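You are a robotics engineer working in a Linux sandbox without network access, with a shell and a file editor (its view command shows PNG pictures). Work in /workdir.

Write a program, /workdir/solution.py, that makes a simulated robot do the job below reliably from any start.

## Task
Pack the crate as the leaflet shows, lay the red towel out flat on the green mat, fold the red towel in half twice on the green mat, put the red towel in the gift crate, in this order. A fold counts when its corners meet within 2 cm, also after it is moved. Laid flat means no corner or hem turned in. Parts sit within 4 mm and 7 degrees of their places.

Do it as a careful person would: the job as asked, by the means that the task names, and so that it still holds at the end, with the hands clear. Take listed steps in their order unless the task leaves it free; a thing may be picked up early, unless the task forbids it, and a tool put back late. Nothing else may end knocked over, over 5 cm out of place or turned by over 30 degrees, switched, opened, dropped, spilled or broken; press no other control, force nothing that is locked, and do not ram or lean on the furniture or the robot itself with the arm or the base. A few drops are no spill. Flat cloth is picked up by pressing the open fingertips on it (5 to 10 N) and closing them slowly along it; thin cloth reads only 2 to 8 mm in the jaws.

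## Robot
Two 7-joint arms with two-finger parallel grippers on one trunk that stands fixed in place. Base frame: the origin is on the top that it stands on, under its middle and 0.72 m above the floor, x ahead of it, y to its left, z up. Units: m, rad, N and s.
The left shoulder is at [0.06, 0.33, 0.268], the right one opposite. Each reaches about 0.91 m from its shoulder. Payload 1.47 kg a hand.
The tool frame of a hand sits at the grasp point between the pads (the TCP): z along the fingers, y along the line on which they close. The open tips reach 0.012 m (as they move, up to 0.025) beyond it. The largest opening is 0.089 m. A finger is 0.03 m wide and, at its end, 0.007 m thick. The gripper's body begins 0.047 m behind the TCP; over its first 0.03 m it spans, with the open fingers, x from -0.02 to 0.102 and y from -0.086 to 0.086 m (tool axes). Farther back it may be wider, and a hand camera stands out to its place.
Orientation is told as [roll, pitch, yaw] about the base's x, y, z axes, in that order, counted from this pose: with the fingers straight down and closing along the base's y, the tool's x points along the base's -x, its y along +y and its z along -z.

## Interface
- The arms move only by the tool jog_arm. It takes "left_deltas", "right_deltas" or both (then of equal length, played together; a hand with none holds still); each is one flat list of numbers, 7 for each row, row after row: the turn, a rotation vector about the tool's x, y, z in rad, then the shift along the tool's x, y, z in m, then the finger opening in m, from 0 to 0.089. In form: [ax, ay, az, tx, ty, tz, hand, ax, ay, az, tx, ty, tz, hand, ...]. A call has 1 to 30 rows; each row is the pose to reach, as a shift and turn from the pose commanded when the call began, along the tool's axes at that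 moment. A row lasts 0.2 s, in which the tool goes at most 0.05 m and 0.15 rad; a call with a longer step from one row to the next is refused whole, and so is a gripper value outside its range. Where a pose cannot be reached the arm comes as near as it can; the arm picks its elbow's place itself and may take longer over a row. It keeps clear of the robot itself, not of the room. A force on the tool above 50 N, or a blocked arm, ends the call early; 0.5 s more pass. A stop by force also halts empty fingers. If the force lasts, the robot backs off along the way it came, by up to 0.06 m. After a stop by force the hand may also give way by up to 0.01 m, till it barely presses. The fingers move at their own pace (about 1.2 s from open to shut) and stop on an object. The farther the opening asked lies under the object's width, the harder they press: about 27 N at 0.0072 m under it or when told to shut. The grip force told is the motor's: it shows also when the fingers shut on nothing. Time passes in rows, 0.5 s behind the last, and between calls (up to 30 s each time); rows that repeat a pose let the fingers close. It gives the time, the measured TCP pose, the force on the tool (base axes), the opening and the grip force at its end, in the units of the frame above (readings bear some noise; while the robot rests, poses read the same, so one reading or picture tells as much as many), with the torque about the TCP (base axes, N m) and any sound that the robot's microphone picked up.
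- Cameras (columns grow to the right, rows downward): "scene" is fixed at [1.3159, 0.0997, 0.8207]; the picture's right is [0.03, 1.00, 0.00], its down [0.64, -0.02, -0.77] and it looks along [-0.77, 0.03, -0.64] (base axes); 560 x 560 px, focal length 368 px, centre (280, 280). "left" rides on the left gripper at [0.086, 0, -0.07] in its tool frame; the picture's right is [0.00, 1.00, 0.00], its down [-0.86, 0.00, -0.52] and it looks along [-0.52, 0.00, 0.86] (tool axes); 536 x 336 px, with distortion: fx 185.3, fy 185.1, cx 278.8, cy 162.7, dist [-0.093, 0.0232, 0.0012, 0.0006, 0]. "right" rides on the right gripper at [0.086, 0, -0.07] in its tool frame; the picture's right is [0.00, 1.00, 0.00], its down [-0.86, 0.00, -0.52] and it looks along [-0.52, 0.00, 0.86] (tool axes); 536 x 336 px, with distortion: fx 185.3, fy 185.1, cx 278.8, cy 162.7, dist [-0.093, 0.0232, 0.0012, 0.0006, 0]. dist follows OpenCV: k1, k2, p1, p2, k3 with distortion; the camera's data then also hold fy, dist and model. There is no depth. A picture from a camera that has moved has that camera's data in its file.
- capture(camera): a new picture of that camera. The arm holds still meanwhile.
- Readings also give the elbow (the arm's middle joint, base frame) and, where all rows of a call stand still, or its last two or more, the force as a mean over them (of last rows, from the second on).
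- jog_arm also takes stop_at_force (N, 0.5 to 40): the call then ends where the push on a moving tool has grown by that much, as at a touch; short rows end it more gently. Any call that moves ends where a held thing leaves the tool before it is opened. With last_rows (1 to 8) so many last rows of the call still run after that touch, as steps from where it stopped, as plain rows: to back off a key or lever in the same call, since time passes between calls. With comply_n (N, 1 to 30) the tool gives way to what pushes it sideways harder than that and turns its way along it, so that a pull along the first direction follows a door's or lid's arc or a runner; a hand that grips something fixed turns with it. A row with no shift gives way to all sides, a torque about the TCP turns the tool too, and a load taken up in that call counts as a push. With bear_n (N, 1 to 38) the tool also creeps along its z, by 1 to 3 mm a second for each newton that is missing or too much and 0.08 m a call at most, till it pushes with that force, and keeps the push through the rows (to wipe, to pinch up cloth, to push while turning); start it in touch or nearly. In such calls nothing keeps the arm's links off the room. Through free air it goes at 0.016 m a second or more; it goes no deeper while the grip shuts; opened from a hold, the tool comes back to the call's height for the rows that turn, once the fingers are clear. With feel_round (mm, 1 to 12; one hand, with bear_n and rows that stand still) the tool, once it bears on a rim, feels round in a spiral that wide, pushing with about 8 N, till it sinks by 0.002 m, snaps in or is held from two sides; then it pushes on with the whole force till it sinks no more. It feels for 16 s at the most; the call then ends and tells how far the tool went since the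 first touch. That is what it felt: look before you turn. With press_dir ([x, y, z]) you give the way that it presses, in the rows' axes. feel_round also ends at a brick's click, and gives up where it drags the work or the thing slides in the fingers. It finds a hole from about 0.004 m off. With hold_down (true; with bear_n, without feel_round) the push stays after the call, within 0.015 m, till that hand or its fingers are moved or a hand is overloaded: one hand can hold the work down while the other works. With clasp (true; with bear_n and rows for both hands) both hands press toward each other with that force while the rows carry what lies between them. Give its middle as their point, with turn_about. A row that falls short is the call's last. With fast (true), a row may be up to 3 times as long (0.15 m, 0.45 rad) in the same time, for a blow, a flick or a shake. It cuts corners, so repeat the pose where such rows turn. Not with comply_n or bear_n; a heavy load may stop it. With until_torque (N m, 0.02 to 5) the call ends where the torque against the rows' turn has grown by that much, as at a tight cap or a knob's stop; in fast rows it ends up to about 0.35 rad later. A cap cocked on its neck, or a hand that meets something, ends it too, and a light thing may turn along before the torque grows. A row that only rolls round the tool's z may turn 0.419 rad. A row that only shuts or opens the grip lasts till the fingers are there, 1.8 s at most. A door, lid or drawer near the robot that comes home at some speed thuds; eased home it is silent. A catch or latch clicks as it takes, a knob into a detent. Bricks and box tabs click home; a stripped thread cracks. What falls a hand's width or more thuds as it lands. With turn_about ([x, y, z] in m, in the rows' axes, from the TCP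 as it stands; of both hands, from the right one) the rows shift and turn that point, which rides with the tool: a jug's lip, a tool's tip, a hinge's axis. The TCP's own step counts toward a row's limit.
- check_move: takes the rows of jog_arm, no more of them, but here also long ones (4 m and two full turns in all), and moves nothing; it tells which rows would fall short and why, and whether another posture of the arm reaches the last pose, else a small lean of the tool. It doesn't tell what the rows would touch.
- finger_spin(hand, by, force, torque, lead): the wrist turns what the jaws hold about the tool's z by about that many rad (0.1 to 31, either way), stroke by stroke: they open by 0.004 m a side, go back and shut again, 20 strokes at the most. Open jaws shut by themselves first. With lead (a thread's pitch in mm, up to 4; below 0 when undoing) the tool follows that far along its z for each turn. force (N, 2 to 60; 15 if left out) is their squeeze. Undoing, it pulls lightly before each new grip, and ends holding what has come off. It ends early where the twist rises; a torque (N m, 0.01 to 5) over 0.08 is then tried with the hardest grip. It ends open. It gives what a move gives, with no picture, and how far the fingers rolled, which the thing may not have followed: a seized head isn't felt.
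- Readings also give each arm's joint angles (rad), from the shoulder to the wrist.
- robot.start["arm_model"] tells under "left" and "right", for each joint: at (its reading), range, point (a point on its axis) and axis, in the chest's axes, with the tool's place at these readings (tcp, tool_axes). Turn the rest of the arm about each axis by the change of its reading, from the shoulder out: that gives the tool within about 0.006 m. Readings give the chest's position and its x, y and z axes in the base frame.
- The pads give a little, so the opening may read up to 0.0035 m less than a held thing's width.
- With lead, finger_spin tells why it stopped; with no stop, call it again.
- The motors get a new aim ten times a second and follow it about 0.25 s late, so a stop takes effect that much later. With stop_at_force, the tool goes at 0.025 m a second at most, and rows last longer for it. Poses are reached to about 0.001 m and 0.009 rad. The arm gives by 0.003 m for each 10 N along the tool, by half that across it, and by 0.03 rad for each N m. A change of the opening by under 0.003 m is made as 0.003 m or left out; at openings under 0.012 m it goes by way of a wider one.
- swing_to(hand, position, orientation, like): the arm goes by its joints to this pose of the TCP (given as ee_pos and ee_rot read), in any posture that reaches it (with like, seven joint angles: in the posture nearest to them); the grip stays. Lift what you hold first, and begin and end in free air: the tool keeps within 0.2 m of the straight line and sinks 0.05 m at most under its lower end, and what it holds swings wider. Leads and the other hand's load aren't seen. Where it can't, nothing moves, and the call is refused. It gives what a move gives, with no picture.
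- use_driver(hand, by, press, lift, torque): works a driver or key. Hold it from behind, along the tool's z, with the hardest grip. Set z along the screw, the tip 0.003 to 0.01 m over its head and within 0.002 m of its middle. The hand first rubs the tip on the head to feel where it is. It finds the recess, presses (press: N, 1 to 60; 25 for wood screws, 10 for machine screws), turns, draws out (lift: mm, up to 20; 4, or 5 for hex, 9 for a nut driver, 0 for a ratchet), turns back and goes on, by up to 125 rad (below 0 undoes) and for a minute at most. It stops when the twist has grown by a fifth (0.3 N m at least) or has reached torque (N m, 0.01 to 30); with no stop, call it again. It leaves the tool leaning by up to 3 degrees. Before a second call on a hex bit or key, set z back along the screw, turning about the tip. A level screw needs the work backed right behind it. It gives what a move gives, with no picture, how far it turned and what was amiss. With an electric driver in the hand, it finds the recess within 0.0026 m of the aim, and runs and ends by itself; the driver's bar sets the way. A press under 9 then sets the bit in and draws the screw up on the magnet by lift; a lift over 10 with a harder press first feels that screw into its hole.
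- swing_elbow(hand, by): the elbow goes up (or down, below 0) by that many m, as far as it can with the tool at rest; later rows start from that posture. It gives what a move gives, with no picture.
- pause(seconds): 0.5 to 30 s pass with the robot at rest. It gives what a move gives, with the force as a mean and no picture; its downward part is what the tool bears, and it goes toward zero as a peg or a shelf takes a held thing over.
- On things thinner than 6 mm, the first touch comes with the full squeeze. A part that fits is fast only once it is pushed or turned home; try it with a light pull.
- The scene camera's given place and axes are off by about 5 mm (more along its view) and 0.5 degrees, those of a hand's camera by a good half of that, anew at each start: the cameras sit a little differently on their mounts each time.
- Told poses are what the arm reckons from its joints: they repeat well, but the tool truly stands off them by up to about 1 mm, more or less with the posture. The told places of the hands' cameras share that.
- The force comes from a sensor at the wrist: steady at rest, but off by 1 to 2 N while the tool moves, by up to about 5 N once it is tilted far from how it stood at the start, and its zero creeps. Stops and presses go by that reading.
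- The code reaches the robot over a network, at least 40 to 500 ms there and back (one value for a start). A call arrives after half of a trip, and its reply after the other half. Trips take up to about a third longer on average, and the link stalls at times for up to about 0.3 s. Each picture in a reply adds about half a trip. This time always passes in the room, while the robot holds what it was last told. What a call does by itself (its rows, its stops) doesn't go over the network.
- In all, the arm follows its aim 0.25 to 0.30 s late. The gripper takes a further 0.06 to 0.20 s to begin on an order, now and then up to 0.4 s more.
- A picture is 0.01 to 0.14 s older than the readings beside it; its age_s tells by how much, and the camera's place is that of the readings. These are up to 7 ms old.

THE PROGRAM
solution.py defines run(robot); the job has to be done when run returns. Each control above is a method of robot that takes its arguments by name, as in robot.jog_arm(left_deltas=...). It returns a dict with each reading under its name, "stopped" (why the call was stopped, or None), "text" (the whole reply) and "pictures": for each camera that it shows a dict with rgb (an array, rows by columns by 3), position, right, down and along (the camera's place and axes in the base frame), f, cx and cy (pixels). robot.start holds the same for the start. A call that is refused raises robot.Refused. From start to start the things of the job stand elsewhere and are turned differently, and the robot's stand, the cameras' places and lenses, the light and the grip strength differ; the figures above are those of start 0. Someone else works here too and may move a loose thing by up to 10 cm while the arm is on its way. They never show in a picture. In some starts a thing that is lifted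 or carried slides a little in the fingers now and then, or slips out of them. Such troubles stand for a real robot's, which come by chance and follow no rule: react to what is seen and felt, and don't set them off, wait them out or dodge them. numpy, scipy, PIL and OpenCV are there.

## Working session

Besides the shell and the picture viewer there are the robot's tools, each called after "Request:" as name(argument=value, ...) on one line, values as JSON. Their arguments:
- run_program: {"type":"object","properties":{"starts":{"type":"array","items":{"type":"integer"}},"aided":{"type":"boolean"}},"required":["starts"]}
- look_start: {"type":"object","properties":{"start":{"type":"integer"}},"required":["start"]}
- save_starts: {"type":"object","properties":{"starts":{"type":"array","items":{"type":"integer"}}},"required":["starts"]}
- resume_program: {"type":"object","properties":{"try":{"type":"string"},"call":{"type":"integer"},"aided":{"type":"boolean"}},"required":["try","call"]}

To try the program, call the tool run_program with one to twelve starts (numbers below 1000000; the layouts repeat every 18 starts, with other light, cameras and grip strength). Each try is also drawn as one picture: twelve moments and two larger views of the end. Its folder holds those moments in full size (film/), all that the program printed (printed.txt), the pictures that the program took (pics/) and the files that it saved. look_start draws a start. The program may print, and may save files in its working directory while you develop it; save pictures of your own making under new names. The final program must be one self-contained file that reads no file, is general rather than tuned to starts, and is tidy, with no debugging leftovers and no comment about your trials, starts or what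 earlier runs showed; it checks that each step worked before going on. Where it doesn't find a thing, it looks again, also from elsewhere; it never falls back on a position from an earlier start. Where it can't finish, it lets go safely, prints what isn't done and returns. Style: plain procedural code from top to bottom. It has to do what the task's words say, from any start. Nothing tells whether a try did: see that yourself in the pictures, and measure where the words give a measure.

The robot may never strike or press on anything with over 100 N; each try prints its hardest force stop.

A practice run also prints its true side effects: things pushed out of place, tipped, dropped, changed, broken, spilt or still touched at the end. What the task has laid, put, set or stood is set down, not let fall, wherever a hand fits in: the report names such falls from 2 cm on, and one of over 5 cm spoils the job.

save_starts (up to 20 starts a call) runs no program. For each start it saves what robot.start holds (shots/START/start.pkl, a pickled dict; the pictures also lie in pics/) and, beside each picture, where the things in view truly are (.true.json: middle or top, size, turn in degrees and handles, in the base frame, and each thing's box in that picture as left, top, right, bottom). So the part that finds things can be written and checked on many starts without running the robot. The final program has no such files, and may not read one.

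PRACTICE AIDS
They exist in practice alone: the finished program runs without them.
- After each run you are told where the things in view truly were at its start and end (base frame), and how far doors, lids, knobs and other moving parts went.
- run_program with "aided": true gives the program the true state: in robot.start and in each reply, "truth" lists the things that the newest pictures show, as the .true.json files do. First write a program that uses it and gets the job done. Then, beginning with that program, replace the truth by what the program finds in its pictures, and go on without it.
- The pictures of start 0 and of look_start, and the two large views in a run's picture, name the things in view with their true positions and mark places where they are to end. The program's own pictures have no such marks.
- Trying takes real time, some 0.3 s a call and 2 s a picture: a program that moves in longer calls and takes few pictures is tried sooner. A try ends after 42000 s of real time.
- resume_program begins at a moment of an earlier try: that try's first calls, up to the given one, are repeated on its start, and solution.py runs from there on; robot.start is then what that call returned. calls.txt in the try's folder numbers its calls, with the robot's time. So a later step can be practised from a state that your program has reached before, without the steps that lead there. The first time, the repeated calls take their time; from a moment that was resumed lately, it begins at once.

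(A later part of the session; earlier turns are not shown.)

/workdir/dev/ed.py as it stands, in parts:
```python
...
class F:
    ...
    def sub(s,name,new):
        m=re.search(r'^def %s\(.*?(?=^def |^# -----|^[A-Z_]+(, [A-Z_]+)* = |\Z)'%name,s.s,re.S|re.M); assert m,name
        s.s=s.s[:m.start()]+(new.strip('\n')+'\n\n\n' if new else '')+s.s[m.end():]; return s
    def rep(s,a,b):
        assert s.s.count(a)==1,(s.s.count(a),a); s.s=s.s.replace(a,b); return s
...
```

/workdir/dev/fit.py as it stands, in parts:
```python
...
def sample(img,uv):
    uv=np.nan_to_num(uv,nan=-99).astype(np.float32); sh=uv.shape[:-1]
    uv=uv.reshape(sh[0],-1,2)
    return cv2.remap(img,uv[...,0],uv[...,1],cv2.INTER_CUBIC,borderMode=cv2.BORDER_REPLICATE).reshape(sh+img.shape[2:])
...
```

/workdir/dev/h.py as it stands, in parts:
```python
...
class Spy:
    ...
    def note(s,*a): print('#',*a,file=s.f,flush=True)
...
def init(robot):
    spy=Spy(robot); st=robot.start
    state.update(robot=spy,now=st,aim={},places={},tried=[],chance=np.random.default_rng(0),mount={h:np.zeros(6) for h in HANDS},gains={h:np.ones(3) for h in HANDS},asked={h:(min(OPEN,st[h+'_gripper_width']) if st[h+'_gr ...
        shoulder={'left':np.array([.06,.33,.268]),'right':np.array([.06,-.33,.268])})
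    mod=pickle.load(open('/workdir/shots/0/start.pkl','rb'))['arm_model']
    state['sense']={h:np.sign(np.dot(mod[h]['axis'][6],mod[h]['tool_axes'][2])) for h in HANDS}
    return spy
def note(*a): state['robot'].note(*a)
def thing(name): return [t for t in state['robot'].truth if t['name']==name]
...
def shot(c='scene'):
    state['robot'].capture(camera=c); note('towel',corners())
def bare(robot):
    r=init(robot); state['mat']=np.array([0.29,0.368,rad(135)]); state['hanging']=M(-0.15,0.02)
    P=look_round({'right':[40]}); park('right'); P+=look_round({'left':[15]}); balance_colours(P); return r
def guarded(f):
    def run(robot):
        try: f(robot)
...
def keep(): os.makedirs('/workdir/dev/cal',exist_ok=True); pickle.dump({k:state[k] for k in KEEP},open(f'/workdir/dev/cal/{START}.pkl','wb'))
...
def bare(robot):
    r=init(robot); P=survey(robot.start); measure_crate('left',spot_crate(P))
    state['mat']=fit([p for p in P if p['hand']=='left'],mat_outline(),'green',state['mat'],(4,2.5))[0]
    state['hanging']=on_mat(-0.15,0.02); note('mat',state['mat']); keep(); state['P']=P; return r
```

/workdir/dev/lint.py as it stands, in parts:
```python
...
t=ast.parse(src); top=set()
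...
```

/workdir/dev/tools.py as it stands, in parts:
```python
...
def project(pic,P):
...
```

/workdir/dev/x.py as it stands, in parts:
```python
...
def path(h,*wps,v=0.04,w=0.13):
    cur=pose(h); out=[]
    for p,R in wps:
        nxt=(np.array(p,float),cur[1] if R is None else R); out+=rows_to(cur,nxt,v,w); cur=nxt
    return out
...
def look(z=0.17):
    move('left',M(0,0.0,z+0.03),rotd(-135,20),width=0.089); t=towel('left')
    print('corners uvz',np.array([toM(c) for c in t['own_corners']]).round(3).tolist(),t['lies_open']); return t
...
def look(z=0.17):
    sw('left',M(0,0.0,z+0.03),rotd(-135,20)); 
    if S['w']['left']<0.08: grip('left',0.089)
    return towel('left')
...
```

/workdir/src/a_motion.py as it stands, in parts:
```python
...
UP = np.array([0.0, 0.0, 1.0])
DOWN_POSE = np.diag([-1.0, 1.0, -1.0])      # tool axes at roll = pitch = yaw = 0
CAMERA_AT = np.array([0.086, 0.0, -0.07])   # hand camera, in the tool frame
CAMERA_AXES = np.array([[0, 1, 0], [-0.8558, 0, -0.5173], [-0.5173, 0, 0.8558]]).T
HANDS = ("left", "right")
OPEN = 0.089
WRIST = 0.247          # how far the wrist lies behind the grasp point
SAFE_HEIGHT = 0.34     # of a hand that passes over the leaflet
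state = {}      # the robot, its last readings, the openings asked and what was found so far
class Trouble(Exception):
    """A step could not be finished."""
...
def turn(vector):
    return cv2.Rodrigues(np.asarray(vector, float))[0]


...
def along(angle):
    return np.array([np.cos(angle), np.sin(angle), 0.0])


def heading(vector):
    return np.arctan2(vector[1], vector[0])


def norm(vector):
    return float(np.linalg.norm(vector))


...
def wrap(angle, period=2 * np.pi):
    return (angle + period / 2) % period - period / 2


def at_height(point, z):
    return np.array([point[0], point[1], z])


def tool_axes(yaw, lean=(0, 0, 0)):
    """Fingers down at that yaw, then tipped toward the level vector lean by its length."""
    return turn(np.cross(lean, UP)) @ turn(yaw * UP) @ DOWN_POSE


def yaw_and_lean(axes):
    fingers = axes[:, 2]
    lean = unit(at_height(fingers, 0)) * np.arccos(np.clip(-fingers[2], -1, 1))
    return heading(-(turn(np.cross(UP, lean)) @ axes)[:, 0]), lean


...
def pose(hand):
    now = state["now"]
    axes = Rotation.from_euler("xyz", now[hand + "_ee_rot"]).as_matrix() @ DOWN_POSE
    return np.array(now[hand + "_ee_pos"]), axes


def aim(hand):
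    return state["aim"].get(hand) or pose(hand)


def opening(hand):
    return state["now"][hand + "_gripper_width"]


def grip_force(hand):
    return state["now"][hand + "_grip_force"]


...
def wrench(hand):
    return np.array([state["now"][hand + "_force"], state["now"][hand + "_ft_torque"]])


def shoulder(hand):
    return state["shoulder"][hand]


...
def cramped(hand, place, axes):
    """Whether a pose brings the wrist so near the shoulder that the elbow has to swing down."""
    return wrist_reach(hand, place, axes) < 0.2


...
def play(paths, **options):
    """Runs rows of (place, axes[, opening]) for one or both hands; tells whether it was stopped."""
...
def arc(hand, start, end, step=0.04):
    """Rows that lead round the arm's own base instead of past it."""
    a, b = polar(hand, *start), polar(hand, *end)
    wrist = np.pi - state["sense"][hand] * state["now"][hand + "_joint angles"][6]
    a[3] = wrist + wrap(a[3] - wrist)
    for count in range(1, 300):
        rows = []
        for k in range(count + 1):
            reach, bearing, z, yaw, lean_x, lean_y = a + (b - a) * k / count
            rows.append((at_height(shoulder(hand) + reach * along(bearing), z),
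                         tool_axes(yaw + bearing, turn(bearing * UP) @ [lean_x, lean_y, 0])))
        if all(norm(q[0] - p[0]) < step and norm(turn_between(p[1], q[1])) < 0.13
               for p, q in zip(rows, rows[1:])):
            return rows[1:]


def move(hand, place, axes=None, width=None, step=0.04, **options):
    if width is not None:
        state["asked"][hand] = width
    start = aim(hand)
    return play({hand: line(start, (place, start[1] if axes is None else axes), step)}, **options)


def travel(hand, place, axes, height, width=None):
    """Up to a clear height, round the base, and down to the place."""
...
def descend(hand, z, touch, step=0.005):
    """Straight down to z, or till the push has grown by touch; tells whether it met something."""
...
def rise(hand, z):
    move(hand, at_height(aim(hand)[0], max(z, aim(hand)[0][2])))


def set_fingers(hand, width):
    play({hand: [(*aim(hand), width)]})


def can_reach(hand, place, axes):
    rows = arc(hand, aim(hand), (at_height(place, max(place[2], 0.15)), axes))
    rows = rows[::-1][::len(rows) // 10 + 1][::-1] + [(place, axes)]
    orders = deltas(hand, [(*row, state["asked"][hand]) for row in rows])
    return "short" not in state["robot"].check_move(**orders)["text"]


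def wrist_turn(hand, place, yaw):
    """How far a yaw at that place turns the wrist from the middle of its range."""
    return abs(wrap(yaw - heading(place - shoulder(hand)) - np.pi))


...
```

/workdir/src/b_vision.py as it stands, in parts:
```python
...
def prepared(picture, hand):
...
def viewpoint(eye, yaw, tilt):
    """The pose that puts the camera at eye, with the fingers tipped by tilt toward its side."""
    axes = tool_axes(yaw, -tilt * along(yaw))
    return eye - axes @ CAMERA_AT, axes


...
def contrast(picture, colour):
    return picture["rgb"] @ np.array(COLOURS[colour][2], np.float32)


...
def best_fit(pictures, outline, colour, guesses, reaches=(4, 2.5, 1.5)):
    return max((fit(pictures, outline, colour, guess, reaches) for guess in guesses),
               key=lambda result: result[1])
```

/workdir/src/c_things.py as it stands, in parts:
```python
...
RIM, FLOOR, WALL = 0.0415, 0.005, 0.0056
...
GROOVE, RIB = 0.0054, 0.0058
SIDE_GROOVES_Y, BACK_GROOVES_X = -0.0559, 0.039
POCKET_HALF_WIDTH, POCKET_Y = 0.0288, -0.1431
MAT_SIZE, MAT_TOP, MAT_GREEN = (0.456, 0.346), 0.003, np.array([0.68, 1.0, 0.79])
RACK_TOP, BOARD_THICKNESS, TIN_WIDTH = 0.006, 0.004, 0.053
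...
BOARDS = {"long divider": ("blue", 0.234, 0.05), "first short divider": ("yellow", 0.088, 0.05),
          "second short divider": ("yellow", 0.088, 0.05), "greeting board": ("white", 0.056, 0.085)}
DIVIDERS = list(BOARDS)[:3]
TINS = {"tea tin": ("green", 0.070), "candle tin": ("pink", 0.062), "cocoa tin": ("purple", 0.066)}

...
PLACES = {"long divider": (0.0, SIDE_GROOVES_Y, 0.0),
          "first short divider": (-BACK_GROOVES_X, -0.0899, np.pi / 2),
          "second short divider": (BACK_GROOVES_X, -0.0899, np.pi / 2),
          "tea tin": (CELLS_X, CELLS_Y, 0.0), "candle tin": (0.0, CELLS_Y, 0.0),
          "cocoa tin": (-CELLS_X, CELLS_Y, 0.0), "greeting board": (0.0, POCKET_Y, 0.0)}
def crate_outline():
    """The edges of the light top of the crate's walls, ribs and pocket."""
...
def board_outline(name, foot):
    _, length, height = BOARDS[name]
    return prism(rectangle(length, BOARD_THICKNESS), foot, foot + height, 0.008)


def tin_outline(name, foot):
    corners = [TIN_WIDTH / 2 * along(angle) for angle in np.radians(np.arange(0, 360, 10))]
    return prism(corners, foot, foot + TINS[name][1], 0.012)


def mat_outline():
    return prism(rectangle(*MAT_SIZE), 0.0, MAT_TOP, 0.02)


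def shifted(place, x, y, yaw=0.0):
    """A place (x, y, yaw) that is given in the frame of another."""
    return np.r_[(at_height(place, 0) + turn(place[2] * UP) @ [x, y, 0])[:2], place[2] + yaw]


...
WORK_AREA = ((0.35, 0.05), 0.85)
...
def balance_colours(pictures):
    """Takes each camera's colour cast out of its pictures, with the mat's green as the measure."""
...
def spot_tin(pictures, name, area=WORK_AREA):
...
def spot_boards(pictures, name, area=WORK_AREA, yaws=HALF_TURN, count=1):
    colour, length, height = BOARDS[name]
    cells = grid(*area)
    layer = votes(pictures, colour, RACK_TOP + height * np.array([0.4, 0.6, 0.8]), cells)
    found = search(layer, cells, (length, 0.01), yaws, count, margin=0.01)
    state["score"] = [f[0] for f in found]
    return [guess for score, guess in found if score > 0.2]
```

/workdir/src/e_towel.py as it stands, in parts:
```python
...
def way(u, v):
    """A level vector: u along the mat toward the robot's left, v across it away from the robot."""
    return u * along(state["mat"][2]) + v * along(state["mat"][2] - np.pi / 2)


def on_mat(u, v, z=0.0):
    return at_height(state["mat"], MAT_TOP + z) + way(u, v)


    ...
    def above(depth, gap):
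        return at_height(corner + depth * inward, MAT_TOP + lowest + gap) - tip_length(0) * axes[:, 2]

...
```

View /workdir/runs/025_start4/film.png

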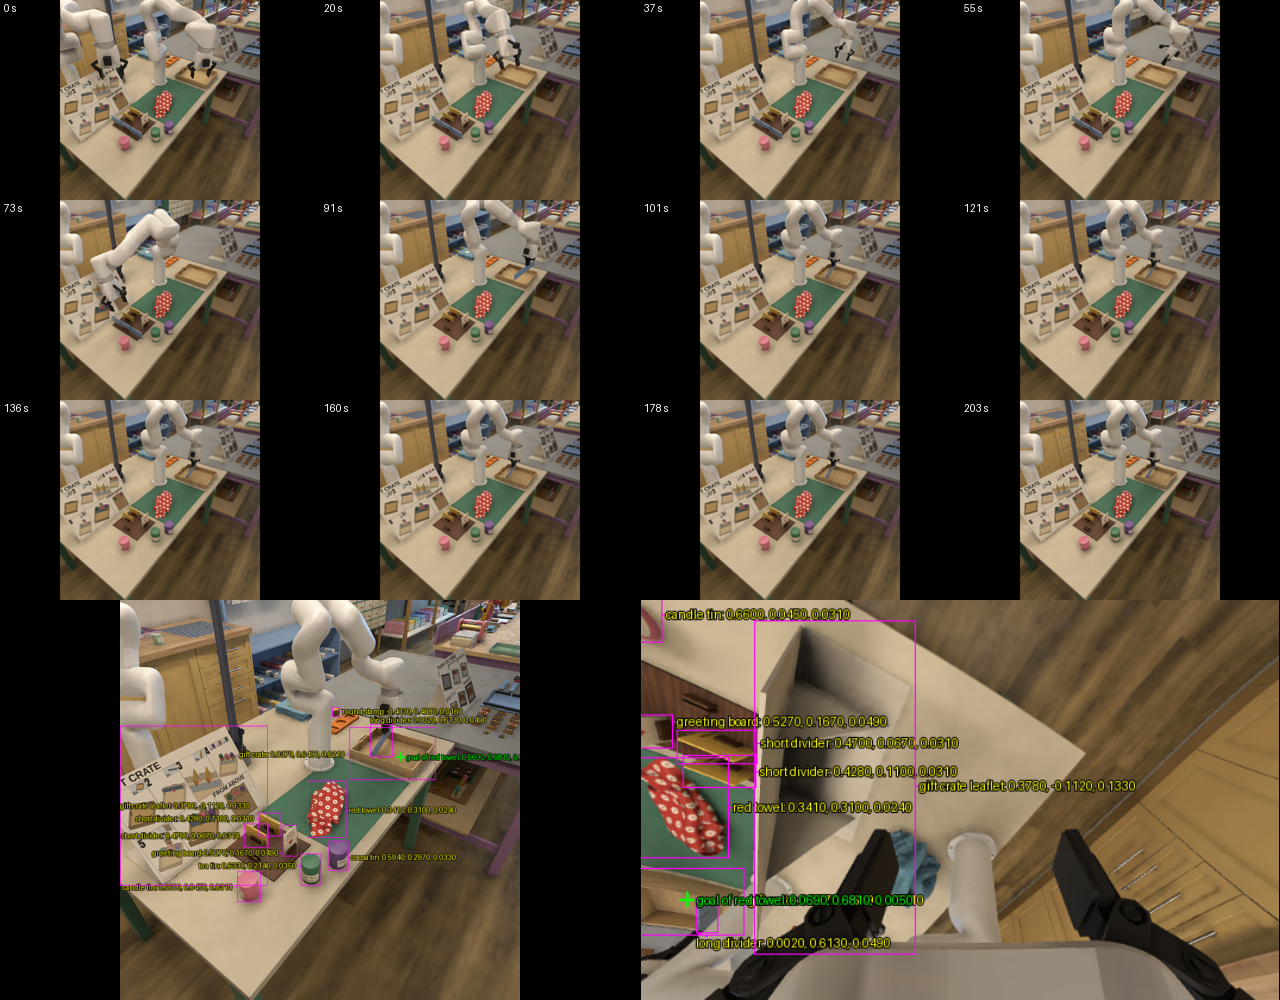

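```bash
cd /workdir && mkdir -p bak/111 && cp src/* solution.py dev/h.py bak/111/ && cat > src/d_pack.py <<'E'
# ---------------------------------------------------------------- looking round

CARRY_HEIGHT = {"left": 0.19, "right": SAFE_HEIGHT}
BEARINGS = {"left": (-0.7, 2.2), "right": (-0.9, 1.2)}      # within which a hand looks out over the table


def look_along(hand, bearings):
    """Pictures from high up, leaning outward at these bearings from the hand's base."""
    pictures = []
    for bearing in np.clip(bearings, *BEARINGS[hand]):
        place = at_height(SHOULDER[hand] + 0.4 * along(bearing), SAFE_HEIGHT)
        travel(hand, place, tool_axes(bearing + np.pi, 0.6 * along(bearing)), SAFE_HEIGHT)
        pictures.append(look(hand))
    return pictures


def park(hand):
    bearing = np.radians(75 if hand == "left" else -15)
    travel(hand, at_height(SHOULDER[hand] + 0.33 * along(bearing), SAFE_HEIGHT),
           tool_axes(bearing + np.pi), SAFE_HEIGHT)


def stand_by(hand):
    """Waits beside the mat, past the leaflet, from where the hand can go down on a straight way."""
    bearing = bearing_of(hand, state["mat"]) + (0.4 if hand == "left" else -0.4)
    place = at_height(SHOULDER[hand] + 0.5 * along(bearing), SAFE_HEIGHT)
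    travel(hand, place, tool_axes(bearing + np.pi), min(aim(hand)[0][2] + 0.1, SAFE_HEIGHT))


def views_round(hand, place, z, height):
    """Pictures of a place from its four sides, as far as the arm reaches them."""
    yaws = sorted(place[2] + np.pi / 2 * np.arange(4), key=lambda yaw: (yaw - bearing_of(hand, place)) % (2 * np.pi))
    pictures = []
    for yaw, eye_z, aside in zip(yaws, z + np.array([0.0, 0.03, -0.02, 0.01]), (0.05, -0.05, 0.05, -0.05)):
        view = viewpoint(at_height(place, eye_z) + aside * along(yaw + np.pi / 2), yaw, 0.35)
        if wrist_turn(hand, view[0], yaw) < 2.7 and can_reach(hand, *view):
            travel(hand, *view, height)
            pictures.append(look(hand))
    if not pictures:
        raise Trouble(f"the {hand} hand cannot look at the place")
    return pictures


def find(what, spot, pictures, hand="left", bearing=0.6):
    """Spots a thing in the pictures; till it shows, adds more of them from other places."""
    for asides in ([], [-0.35, 0.0, 0.35], [0.9, 0.55, -0.55, -0.9]):
        pictures += look_along(hand, bearing + np.array(asides))
        place = spot(pictures) if pictures else None
        if place is not None:
            return place
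    raise Trouble(f"the {what} was not found")


def survey(start):
    """Looks over the table with both hands, finds the mat and the crate, and gives the pictures."""
    pictures = [prepared(start["pictures"][hand], hand) for hand in HANDS] + look_along("right", [0.35])
    park("right")
    pictures += look_along("left", [-0.52, 0.26, 1.05, 1.83])
    mat = find("green mat", spot_mat, pictures)
    mat[2] += np.pi * (along(mat[2] - np.pi / 2)[:2] @ mat[:2] < 0)
    state["mat"] = mat
    pictures = balance_colours(pictures)
    measure_crate(find("crate", spot_crate, pictures), calibrate=True)
    state["mat"] = fit([picture for picture in pictures if picture["hand"] == "left"],
                       mat_outline(), "green", mat, (4, 2.5))[0]
    note("mat", state["mat"])
    return pictures


def measure_crate(guess, calibrate=False):
    """Finds which way round the crate stands; with calibrate also, on its edges, how the left camera sits."""
    outline = crate_outline()
    for z in (0.25, 0.28):
        pictures = views_round("left", guess, z, CARRY_HEIGHT["left"])
        guesses = [shifted(guess, 0, y, yaw) for yaw in (0, np.pi) for y in (-0.012, 0, 0.012)]
        place = best_fit(pictures[:1], outline, "wood", guesses, (9, 5, 3, 2))[0]
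        place = fit(pictures, outline, "wood", place, (9, 7))[0]
        place = fit(pictures, outline, "wood", place, (8, 6, 4), calibrate=calibrate)[0]
        place = best_fit(pictures, outline, "wood", [place, shifted(place, 0, 0, np.pi)], (2, 1.5))[0]
        place, share = fit(pictures, outline, "wood", place, (3, 2, 1.5), calibrate=calibrate)
        note("crate", place, round(share, 2), state["mount"]["left"] * 1e3, len(pictures))
        if share > (0.8 if calibrate else 0.5):
            state["crate"] = place
            return
        state["mount"]["left"] *= not calibrate
    raise Trouble("the crate could not be measured")


def follow_crate():
    """Measures the crate from where the left hand is; if it has been moved, finds it again from above."""
    picture = look("left")
    place, share = fit([picture], crate_outline(), "wood", state["crate"], (7, 5, 3, 2, 1.5))
    note("crate", place * 1e3, round(share, 2))
    if share > 0.5:
        state["crate"] = place
        return picture
    measure_crate(find("crate", spot_crate, [], bearing=bearing_of("left", state["crate"])))
    return None


def look_at_crate(view):
    """Goes to the pose that view gives for the crate as it stands, and takes a picture that shows it there."""
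    for _ in range(3):
        travel("left", *view(), CARRY_HEIGHT["left"])
        picture = follow_crate()
        if picture:
            return picture
    raise Trouble("the crate was lost from sight")


def place_in_crate(name):
    return shifted(state["crate"], *PLACES[name])


def holds_part(hand, width):
    return grip_force(hand) > 5 and abs(opening(hand) - width + 0.001) < 0.0028


def put_away(hand, name, place, foot, width):
    """Lets go of a part that stands, and notes where."""
    set_fingers(hand, width)
    state["places"][name], state["feet"][name] = place, foot
    move(hand, aim(hand)[0] + 0.07 * UP, step=0.02)


# ---------------------------------------------------------------- boards

GRIP_DEPTH = 0.002      # of the grasp point under a board's top edge
PLAY = 0.00075          # of a board in its slot, to each side
LOOSE = 0.012           # an opening that frees a board but keeps it from falling over


def grip_offset(name):
    """How far from a board's middle it is taken, so that its near end stays in the camera's view."""
    return max(0.0, BOARDS[name][1] / 2 - 0.092)


def refine_board(pictures, name, guess):
    guesses = [shifted(guess, x, 0) for x in (0, -0.01, 0.01)]
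    outline = board_outline(name, state["feet"][name])
    place, share = best_fit(pictures, outline, BOARDS[name][0], guesses, (7, 4, 2.5, 1.5))
    note(name, place, round(share, 2))
    return place


def measure_boards(hand, rack):
    """Looks at the rack from close by. A short divider's yaw points to its notch."""
    pictures = views_round(hand, rack, 0.26, CARRY_HEIGHT[hand])
    long = find("long divider", lambda views: spot_rack(views, (rack, 0.25)), pictures, hand, bearing_of(hand, rack))[1]
    long = refine_board(pictures, "long divider", long)
    if hand == "right":
        long = fit(pictures, board_outline("long divider", RACK_TOP), "blue", long, (6, 4, 2.5, 1.5), calibrate=True)[0]
        note("right mount", long, state["mount"][hand] * 1e3)
    shorts = [refine_board(pictures, "first short divider", place)
              for place in spot_boards(pictures, "first short divider", (rack, 0.25), [long[2]], 2)]
    if len(shorts) < 2:
        raise Trouble("the short dividers were not found")
    ends = [np.array([[at_height(shifted(place, x, 0), z) for z in (0.012, 0.018, 0.024)] for place in shorts])
            for x in (0.034, -0.034)]
    ahead, behind = (sum(sample(contrast(picture, "yellow"), project(picture, points)).sum() for picture in pictures)
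                     for points in ends)
    note("notch", ahead, behind)
    shorts = [shifted(place, 0, 0, np.pi * (ahead > behind)) for place in shorts]
    greeting = refine_board(pictures, "greeting board", shifted(np.mean(shorts, 0), 0.11, 0, np.pi / 2))
    state["places"].update(zip(BOARDS, (long, *shorts, greeting)))


def grip_pose(place, hold, z):
    """The hand's pose that brings the middle of a held board over a place (x, y, yaw)."""
    return at_height(place, z) + hold * along(place[2]), tool_axes(place[2])


def take_board(hand, name, goal):
    """Takes a board by its top edge; gives by how much the hand's yaw must differ from the goal's."""
    colour, _, height = BOARDS[name]
    place, foot = state["places"][name], state["feet"][name]
    flips = [(a, b) for a in (0, np.pi) for b in (0, np.pi) if a == b or "short" not in name]
    flip, goal_flip = min(flips, key=lambda pair: max(wrist_turn(hand, spot, spot[2] + half_turn)
                                                      for spot, half_turn in zip((place, goal), pair)))
    hold, top = -grip_offset(name), foot + height
    travel(hand, *grip_pose(shifted(place, 0, 0, flip), hold, top + 0.045), CARRY_HEIGHT[hand], 0.025)
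    place, share = fit([look(hand)], board_outline(name, foot), colour, place, (4, 2.5, 1.5))
    note(name, place, round(share, 2))
    if share < 0.3:
        raise Trouble(f"the {name} is not where it was")
    move(hand, *grip_pose(shifted(place, 0, 0, flip), hold, top + 0.03))
    if descend(hand, top - GRIP_DEPTH, 4.0):
        raise Trouble(f"the fingers met something at the {name}")
    set_fingers(hand, 0.0)
    if not holds_part(hand, BOARD_THICKNESS):
        raise Trouble(f"the fingers missed the {name}")
    return goal_flip


def stand_board(hand, name, place, floor):
    """Stands a held board on a level top, and loosens the grip so that it settles there."""
    z = floor + BOARDS[name][2] - GRIP_DEPTH
    travel(hand, *grip_pose(place, -grip_offset(name), z + 0.03), min(CARRY_HEIGHT[hand], aim(hand)[0][2] + 0.3))
    descend(hand, z - 0.003, 3.0, step=0.002)
    set_fingers(hand, LOOSE)
    move(hand, at_height(aim(hand)[0], z))


def free_floor():
    """A place in the crate's large compartment where a part can stand, lying the way that suits the left wrist."""
    places = [shifted(state["crate"], 0, 0.04, yaw + 0.45) for yaw in (0, np.pi)]
    return min(places, key=lambda place: wrist_turn("left", place, place[2]))


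def held_frame(picture):
    """The frame of a held board's top, from the place of its middle along the tool's x."""
    axes = picture["told"][1] @ CAMERA_AXES.T
    place = picture["told"][0] - axes @ CAMERA_AT

    def frame(hold):
        return place + axes @ [hold[0], 0, -GRIP_DEPTH], axes @ DOWN_POSE
    return frame


def entering(gaps, softness):
    """The chance of each end to enter its slot, for a board that is off by (along, across, skew)."""
    ends = np.array([-1, 1])
    lengthwise, across = gaps[..., :1] * ends, np.abs(gaps[..., 1:2] + gaps[..., 2:] * ends)
    return expit((PLAY - lengthwise) / softness) * expit((PLAY - across) / softness)


def push_to(z, unloaded):
    """The force and torque, in the tool's axes, with which the left hand bears on something just above z."""
    move("left", at_height(aim("left")[0], z - 0.0013), step=0.0015)
    return (wrench("left") - unloaded) @ pose("left")[1]


def slide_in(name, place, hold, doubt):
    """Lowers a held board into its slots. Each end that catches tells where its slot is not.

    Gives up where the board catches at a height that shows it to have slid or tipped in the fingers.
    """
    _, length, height = BOARDS[name]
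    foot = height - GRIP_DEPTH
    slots = doubt * state["chance"].normal(size=(500, 3)) * [1, 1, 0.55 if name in DIVIDERS else 0.15]
    suits, belief = entering(slots[:, None] - slots, 0.0003).prod(-1), np.ones(len(slots))
    z = aim("left")[0][2] - 0.003
    for _ in range(12):
        x, y, skew = slots[np.argmax(suits @ belief)]
        play({"left": [(at_height(aim("left")[0], z + 0.003), aim("left")[1]),
                       grip_pose(shifted(place, x, y, 2 * skew / length), hold, z + 0.003)]})
        unloaded = wrench("left")
        push, torque = push_to(z, unloaded)
        if push[2] > -1.2:
            descend("left", SEATS[name] + foot - 0.004, 1.8, step=0.0012)
            z = pose("left")[0][2]
            if z - foot < SEATS[name] + 0.007:
                note("IN", name, round(z - foot, 4), np.array([x, y, skew]) * 1e3)
                return True
            push, torque = push_to(z, unloaded)
        tcp, axes = pose("left")
        off = (tcp + axes @ [hold, 0, foot] - at_height(place, 0)) @ turn(place[2] * UP)
        off[2] = wrap(yaw_and_lean(axes)[0] - place[2]) * length / 2
        note("foot", round(z - foot, 4), off * 1e3, round(push[2], 1), round(torque[1], 2))
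        if push[2] < -1.0:
            if abs(z - foot - RIM) > 0.0035:
                break
            contact = hold - (foot * push[0] - torque[1]) / push[2]
            caught = contact * np.array([-1, 1]) > -0.27 * length
            belief *= (1 - 0.95 * caught * entering(off - slots, 0.00015)).prod(-1)
    return False


def put_board(name, flip):
    colour, _, height = BOARDS[name]
    hold, z = -grip_offset(name), DIVIDER_TOP + 0.016 + height - GRIP_DEPTH

    def goal():
        return shifted(place_in_crate(name), 0, 0, flip)

    for doubt in (0.0007, 0.0008, 0.001, 0.0013):
        picture = look_at_crate(lambda: grip_pose(goal(), hold, z))
        if name in DIVIDERS:
            (hold,), share = fit([picture], board_outline(name, -height), colour, [hold], (6, 3, 1.5), held_frame(picture))
            note("hold", round(hold * 1e3, 2), round(share, 2), part(name), pose("left")[0])
        if slide_in(name, goal(), hold, doubt):
            break
        rise("left", z)
        stand_board("left", name, free_floor(), FLOOR)
        set_fingers("left", 0.0)
        note("regripped", part(name))
        if not holds_part("left", BOARD_THICKNESS):
            raise Trouble(f"the {name} has slipped out of the fingers")
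    else:
        raise Trouble(f"the {name} did not go in")
    put_away("left", name, place_in_crate(name), SEATS[name], LOOSE)
    outline = board_outline(name, SEATS[name])
    seen, share = fit([look("left")], outline[outline[:, 0, 2] > RIM], colour, place_in_crate(name))
    note("check", name, (seen - place_in_crate(name)) * 1e3, round(share, 2), part(name))


# ---------------------------------------------------------------- tins

TIN_GRIP_DEPTH = 0.004
TIN_LOOSE, TIN_TIGHT = TIN_WIDTH + 0.006, TIN_WIDTH - 0.008


def leaning(yaw, lean):
    """Fingers down, tipped toward the camera's side, so that the hand's body stays high."""
    return tool_axes(yaw, -lean * along(yaw))


def round_frame(place):
    return at_height(place, 0), np.eye(3)


def tin_grip(hand, name):
    """A yaw and lean that reach a tin and keep the open fingers off its neighbours."""
    place = at_height(state["places"][name], state["feet"][name] + TINS[name][1] - TIN_GRIP_DEPTH)
    others = [at_height(other, place[2]) for key, other in state["places"].items() if key != name]

    def cost(grip):
        tips = [place + side * 0.05 * along(grip[0] + np.pi / 2) for side in (-1, 1)]
        room = min([0.075] + [norm(tip - other) for tip in tips for other in others])
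        return grip[1] + 0.1 * wrist_turn(hand, place, grip[0]) - 40 * room

    grips = [(bearing_of(hand, place) + np.pi + aside, lean) for aside in np.radians(np.arange(-90, 91, 15))
             for lean in (0.0, 0.2, 0.4, 0.6) if distance_of(hand, place) < 0.7 + 0.27 * lean * np.cos(aside)]
    for yaw, lean in sorted(grips, key=cost)[:12]:
        if can_reach(hand, place, leaning(yaw, lean)):
            return yaw, lean
    raise Trouble(f"the {name} is out of reach")


def take_tin(hand, name):
    """Takes a tin near its top; gives the lean of the hand."""
    colour, height = TINS[name]
    yaw, lean = tin_grip(hand, name)
    axes, place, foot = leaning(yaw, lean), state["places"][name], state["feet"][name]
    travel(hand, at_height(place, foot + height) - 0.07 * axes[:, 2], axes, CARRY_HEIGHT[hand], OPEN)
    place, share = fit([look(hand)], tin_outline(name, foot), colour, place[:2], (14, 8, 4, 2), round_frame)
    note(name, place, round(share, 2), round(yaw, 2), lean, part(name))
    if share < 0.5:
        raise Trouble(f"the {name} is not where it was")
    grip = at_height(place, foot + height - TIN_GRIP_DEPTH)
    move(hand, grip - 0.04 * axes[:, 2], width=0.075)
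    if move(hand, grip, step=0.005, stop_at_force=3.0):
        raise Trouble(f"the fingers met something at the {name}")
    set_fingers(hand, TIN_TIGHT)
    if not holds_part(hand, TIN_WIDTH):
        raise Trouble(f"the fingers missed the {name}")
    return lean


def tin_pose(hand, place, z, lean):
    """A pose over a place, square to it, with the lean that keeps a held tin upright."""
    for yaw in sorted(place[2] + np.pi / 2 * np.arange(4), key=lambda yaw: wrist_turn(hand, place, yaw)):
        low = at_height(place, 0.06), leaning(yaw, lean)
        if not cramped(hand, *low) and can_reach(hand, *low):
            return at_height(place, z), low[1]
    raise Trouble(f"the {hand} hand cannot set the tin down there")


def stand_tin(hand, name, place, floor, lean):
    z = floor + TINS[name][1] - TIN_GRIP_DEPTH
    travel(hand, *tin_pose(hand, place, z + 0.03, lean), CARRY_HEIGHT[hand])
    descend(hand, z - 0.004, 3.0, step=0.003)


def put_tin(name, lean):
    """Sets a tin into its cell; if it does not stand in the middle, takes it by its top and shifts it."""
    colour, height = TINS[name]
    z, outline = FLOOR + height - TIN_GRIP_DEPTH, tin_outline(name, FLOOR)
    look_at_crate(lambda: tin_pose("left", place_in_crate(name), z + 0.075, lean))
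    move("left", at_height(place_in_crate(name), z + 0.068))
    descend("left", z - 0.004, 3.0, step=0.003)
    note(name, "down", round(pose("left")[0][2] - z, 4))
    if pose("left")[0][2] > z + 0.025:
        raise Trouble(f"the {name} did not go into its cell")
    for _ in range(3):
        put_away("left", name, place_in_crate(name), FLOOR, TIN_LOOSE)
        picture = follow_crate() or look("left")
        goal = place_in_crate(name)
        seen, share = fit([picture], outline[outline[:, 0, 2] > DIVIDER_TOP], colour, goal[:2], (12, 6, 3, 2), round_frame)
        note("check", name, (seen - goal[:2]) * 1e3, round(share, 2), part(name))
        if share < 0.4:
            break
        if norm(seen - goal[:2]) < 0.0028:
            return
        move("left", at_height(seen, z + 0.04), width=0.066)
        descend("left", DIVIDER_TOP + 0.025 + 0.015 * lean, 3.0, step=0.003)
        set_fingers("left", TIN_TIGHT)
        move("left", at_height(goal, aim("left")[0][2] + 0.002), step=0.002)
        descend("left", aim("left")[0][2] - 0.004, 3.0, step=0.001)
    raise Trouble(f"the {name} does not stand in its place")


# ---------------------------------------------------------------- packing the crate

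def hand_for(name, place):
    """The left hand packs; the right one fetches what is too far from it."""
    return "left" if distance_of("left", place) < (0.8 if name in TINS else 0.69) else "right"


def pass_over(name):
    """The right hand stands a part on the table in front of the mat, where the left one reaches it."""
    place = shifted(state["mat"], 0, MAT_SIZE[1] / 2 + 0.05)
    park("left")
    if name in BOARDS:
        stand_board("right", name, shifted(place, 0, 0, take_board("right", name, place)), 0.0)
    else:
        stand_tin("right", name, place, 0.0, take_tin("right", name))
    put_away("right", name, place, 0.0, opening("right") + 0.012)
    note("passed", part(name))
    park("right")


def pack_part(name):
    if hand_for(name, state["places"][name]) == "right":
        pass_over(name)
    if name in BOARDS:
        put_board(name, take_board("left", name, place_in_crate(name)))
    else:
        put_tin(name, take_tin("left", name))
    del state["places"][name]


def free_hand(hand, name):
    """Lifts a hand clear after a trouble; a part that it still holds is stood where it can be taken again."""
    if not holds_part(hand, BOARD_THICKNESS if name in BOARDS else TIN_WIDTH):
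        set_fingers(hand, min(opening(hand) + 0.012, OPEN))
        rise(hand, CARRY_HEIGHT[hand])
        return
    place, floor = (free_floor(), FLOOR) if hand == "left" else (state["places"][name], state["feet"][name])
    yaw, lean = yaw_and_lean(aim(hand)[1])
    if name in BOARDS:
        stand_board(hand, name, place, floor)
    else:
        stand_tin(hand, name, np.r_[place[:2], yaw], floor, norm(lean))
    put_away(hand, name, place, floor, opening(hand) + 0.012)


def find_again(name):
    """Looks anew for a board, or for all the tins that are left."""
    old = state["places"][name]
    hand = hand_for(name, old)
    if name in BOARDS:
        pictures = views_round(hand, old, 0.26, CARRY_HEIGHT[hand])
        guesses = spot_boards(pictures, name, (old, 0.15), count=2) if name in DIVIDERS else []
        guess = min(guesses, key=lambda guess: norm(guess[:2] - old[:2]), default=old)
        state["places"][name] = refine_board(pictures, name, np.r_[guess[:2], old[2] + wrap(guess[2] - old[2], np.pi)])
        return
    pictures = []
    for tin in (tin for tin in TINS if tin in state["places"]):
        area = (state["places"][tin], 0.2)
        state["places"][tin] = find(tin, lambda views: spot_tin(views, tin, area), pictures, hand, bearing_of(hand, old))
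        note("found", tin, state["places"][tin], part(tin))


def pack_crate(pictures):
    """Puts the parts into the crate in the leaflet's order."""
    rack = find("rack with the dividers", spot_rack, pictures)[0]
    state["feet"] = {name: RACK_TOP if name in BOARDS else 0.0 for name in PLACES}
    for tin in TINS:
        state["places"][tin] = find(tin, lambda views: spot_tin(views, tin, (rack, 0.33)), pictures)
        note("found", tin, state["places"][tin])
    measure_boards(hand_for("long divider", rack), rack)
    for name in PLACES:
        for tries_left in (3, 2, 1, 0):
            try:
                pack_part(name)
                break
            except Trouble as trouble:
                note("TROUBLE", trouble)
                shot()
                note(part(name))
                for hand in HANDS:
                    free_hand(hand, name)
                if not tries_left:
                    raise
                print("Once more:", trouble)
                find_again(name)
E
python - <<'E'
import sys; sys.path.insert(0,'dev')
from ed import F
import re,glob
for p in ('a_motion.py','e_towel.py','f_fold.py'):
    with F(p) as f:
        f.s=re.sub(r'(?<!def )\bshoulder\(([a-z"]+)\)',r'SHOULDER[\1]',f.s)
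with F('a_motion.py') as f:
    f.rep('''def shoulder(hand):
    return state["shoulder"][hand]
''','''def bearing_of(hand, place):
    return heading(place[:2] - SHOULDER[hand][:2])


def distance_of(hand, place):
    return norm(place[:2] - SHOULDER[hand][:2])
''')
    f.rep('OPEN = 0.089\n','SHOULDER = {"left": np.array([0.06, 0.33, 0.268]), "right": np.array([0.06, -0.33, 0.268])}\nJOINT_SENSE = {"left": -1, "right": 1}     # the arms mirror each other\nOPEN = 0.089\n')
    f.s=f.s.replace('state["sense"][hand]','JOINT_SENSE[hand]')
    f.rep('heading(place - SHOULDER[hand]) - np.pi','bearing_of(hand, place) - np.pi')
with F('c_things.py') as f:
    f.s=re.sub(r'    state\["score"\].*\n','',f.s)
    f.rep('SIDE_GROOVES_Y, BACK_GROOVES_X = -0.0559, 0.039','SIDE_GROOVES_Y, BACK_GROOVES_X = -0.0557, 0.039')
    f.rep('DIVIDERS = list(BOARDS)[:3]\n','DIVIDERS, DIVIDER_TOP = list(BOARDS)[:3], FLOOR + 0.05\nSEATS = {name: FLOOR if name in DIVIDERS else 0.0215 for name in BOARDS}     # the heights of their feet in the crate\n')
    f.s+='''

def spot_rack(pictures, area=WORK_AREA):
    """The rack's middle and the long divider's place, if that stands there with the short ones beside it."""
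    for long in spot_boards(pictures, "long divider", area):
        shorts = spot_boards(pictures, "first short divider", (long, 0.2), [long[2]], 2)
        if shorts:
            return np.r_[(long[:2] + np.mean(shorts, 0)[:2]) / 2, long[2]], long
    return None
'''
E
grep -n "shoulder" src/*.py | grep -v '"""' ; python - <<'E'
s=open('/workdir/dev/h.py').read()
s=s.replace("places={},tried","places={},feet={},tried")
s=s[:s.index("def bare(robot):\n    r=init(robot); P=survey")]+'''def bare(robot):
    r=init(robot); P=survey(robot.start); state['hanging']=on_mat(-0.15,0.02); keep(); state['P']=P; return r
def part(name):
    return [(t['centre'],t['yaw'],t['tilt'],t['foot_top_z'][0]) for t in thing(name.replace("first ","").replace("second ",""))]
'''
open('/workdir/dev/h.py','w').write(s)
E
cat > solution.py <<'E'
import sys; sys.path.insert(0,'/workdir')
from dev.h import *
@guarded
def run(robot):
    r=bare(robot); pack_crate(state['P']); park('left'); note('PACKED',state['now']['time_s']); keep()
E
cat dev/lint.py; python dev/lint.py
```

```text
import ast,sys,builtins,glob
src=open(sys.argv[1]).read() if len(sys.argv)>1 else '\n\n'.join(open(f).read() for f in sorted(glob.glob('/workdir/src/*.py')))
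t=ast.parse(src); top=set()
for n in t.body:
    if isinstance(n,(ast.FunctionDef,ast.ClassDef)): top.add(n.name)
    elif isinstance(n,(ast.Import,ast.ImportFrom)): top|={a.asname or a.name for a in n.names}
    else: top|={x.id for x in ast.walk(n) if isinstance(x,ast.Name) and isinstance(x.ctx,ast.Store)}
used=set(); und=set()
for n in t.body:
    loc={x.id for x in ast.walk(n) if isinstance(x,ast.Name) and isinstance(x.ctx,ast.Store)}|{x.arg for x in ast.walk(n) if isinstance(x,ast.arg)}|{x.name for x in ast.walk(n) if isinstance(x,(ast.FunctionDef,ast.ExceptHandler))}
    ld={x.id for x in ast.walk(n) if isinstance(x,ast.Name) and isinstance(x.ctx,ast.Load)}
    used|=ld; und|=ld-loc-top-set(dir(builtins))
    if isinstance(n,ast.FunctionDef) and (loc-{n.name})&top: print('shadows',n.name,(loc-{n.name})&top)
print('undefined',und); print('unused',top-used); print('long',[i+1 for i,l in enumerate(src.split('\n')) if len(l)>120])
shadows board_outline {'name'}
shadows tin_outline {'name'}
shadows spot_tin {'name'}
shadows spot_boards {'name'}
shadows place_in_crate {'name'}
shadows put_away {'name'}
shadows grip_offset {'name'}
shadows refine_board {'name'}
shadows take_board {'name'}
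shadows stand_board {'name'}
shadows slide_in {'name'}
shadows put_board {'name'}
shadows tin_grip {'name'}
shadows take_tin {'name'}
shadows stand_tin {'name'}
shadows put_tin {'name'}
shadows hand_for {'name'}
shadows pass_over {'name'}
shadows pack_part {'name'}
shadows free_hand {'name'}
shadows find_again {'name'}
shadows pack_crate {'name'}
undefined {'corners', 'mm', 'shot', 'note', 'part', 'spread'}
unused {'survey', 'stow', 'fold_again', 'fold_once', 'lay_out', 'pack_crate'}
long [898, 998, 1070, 1517, 1798]
```

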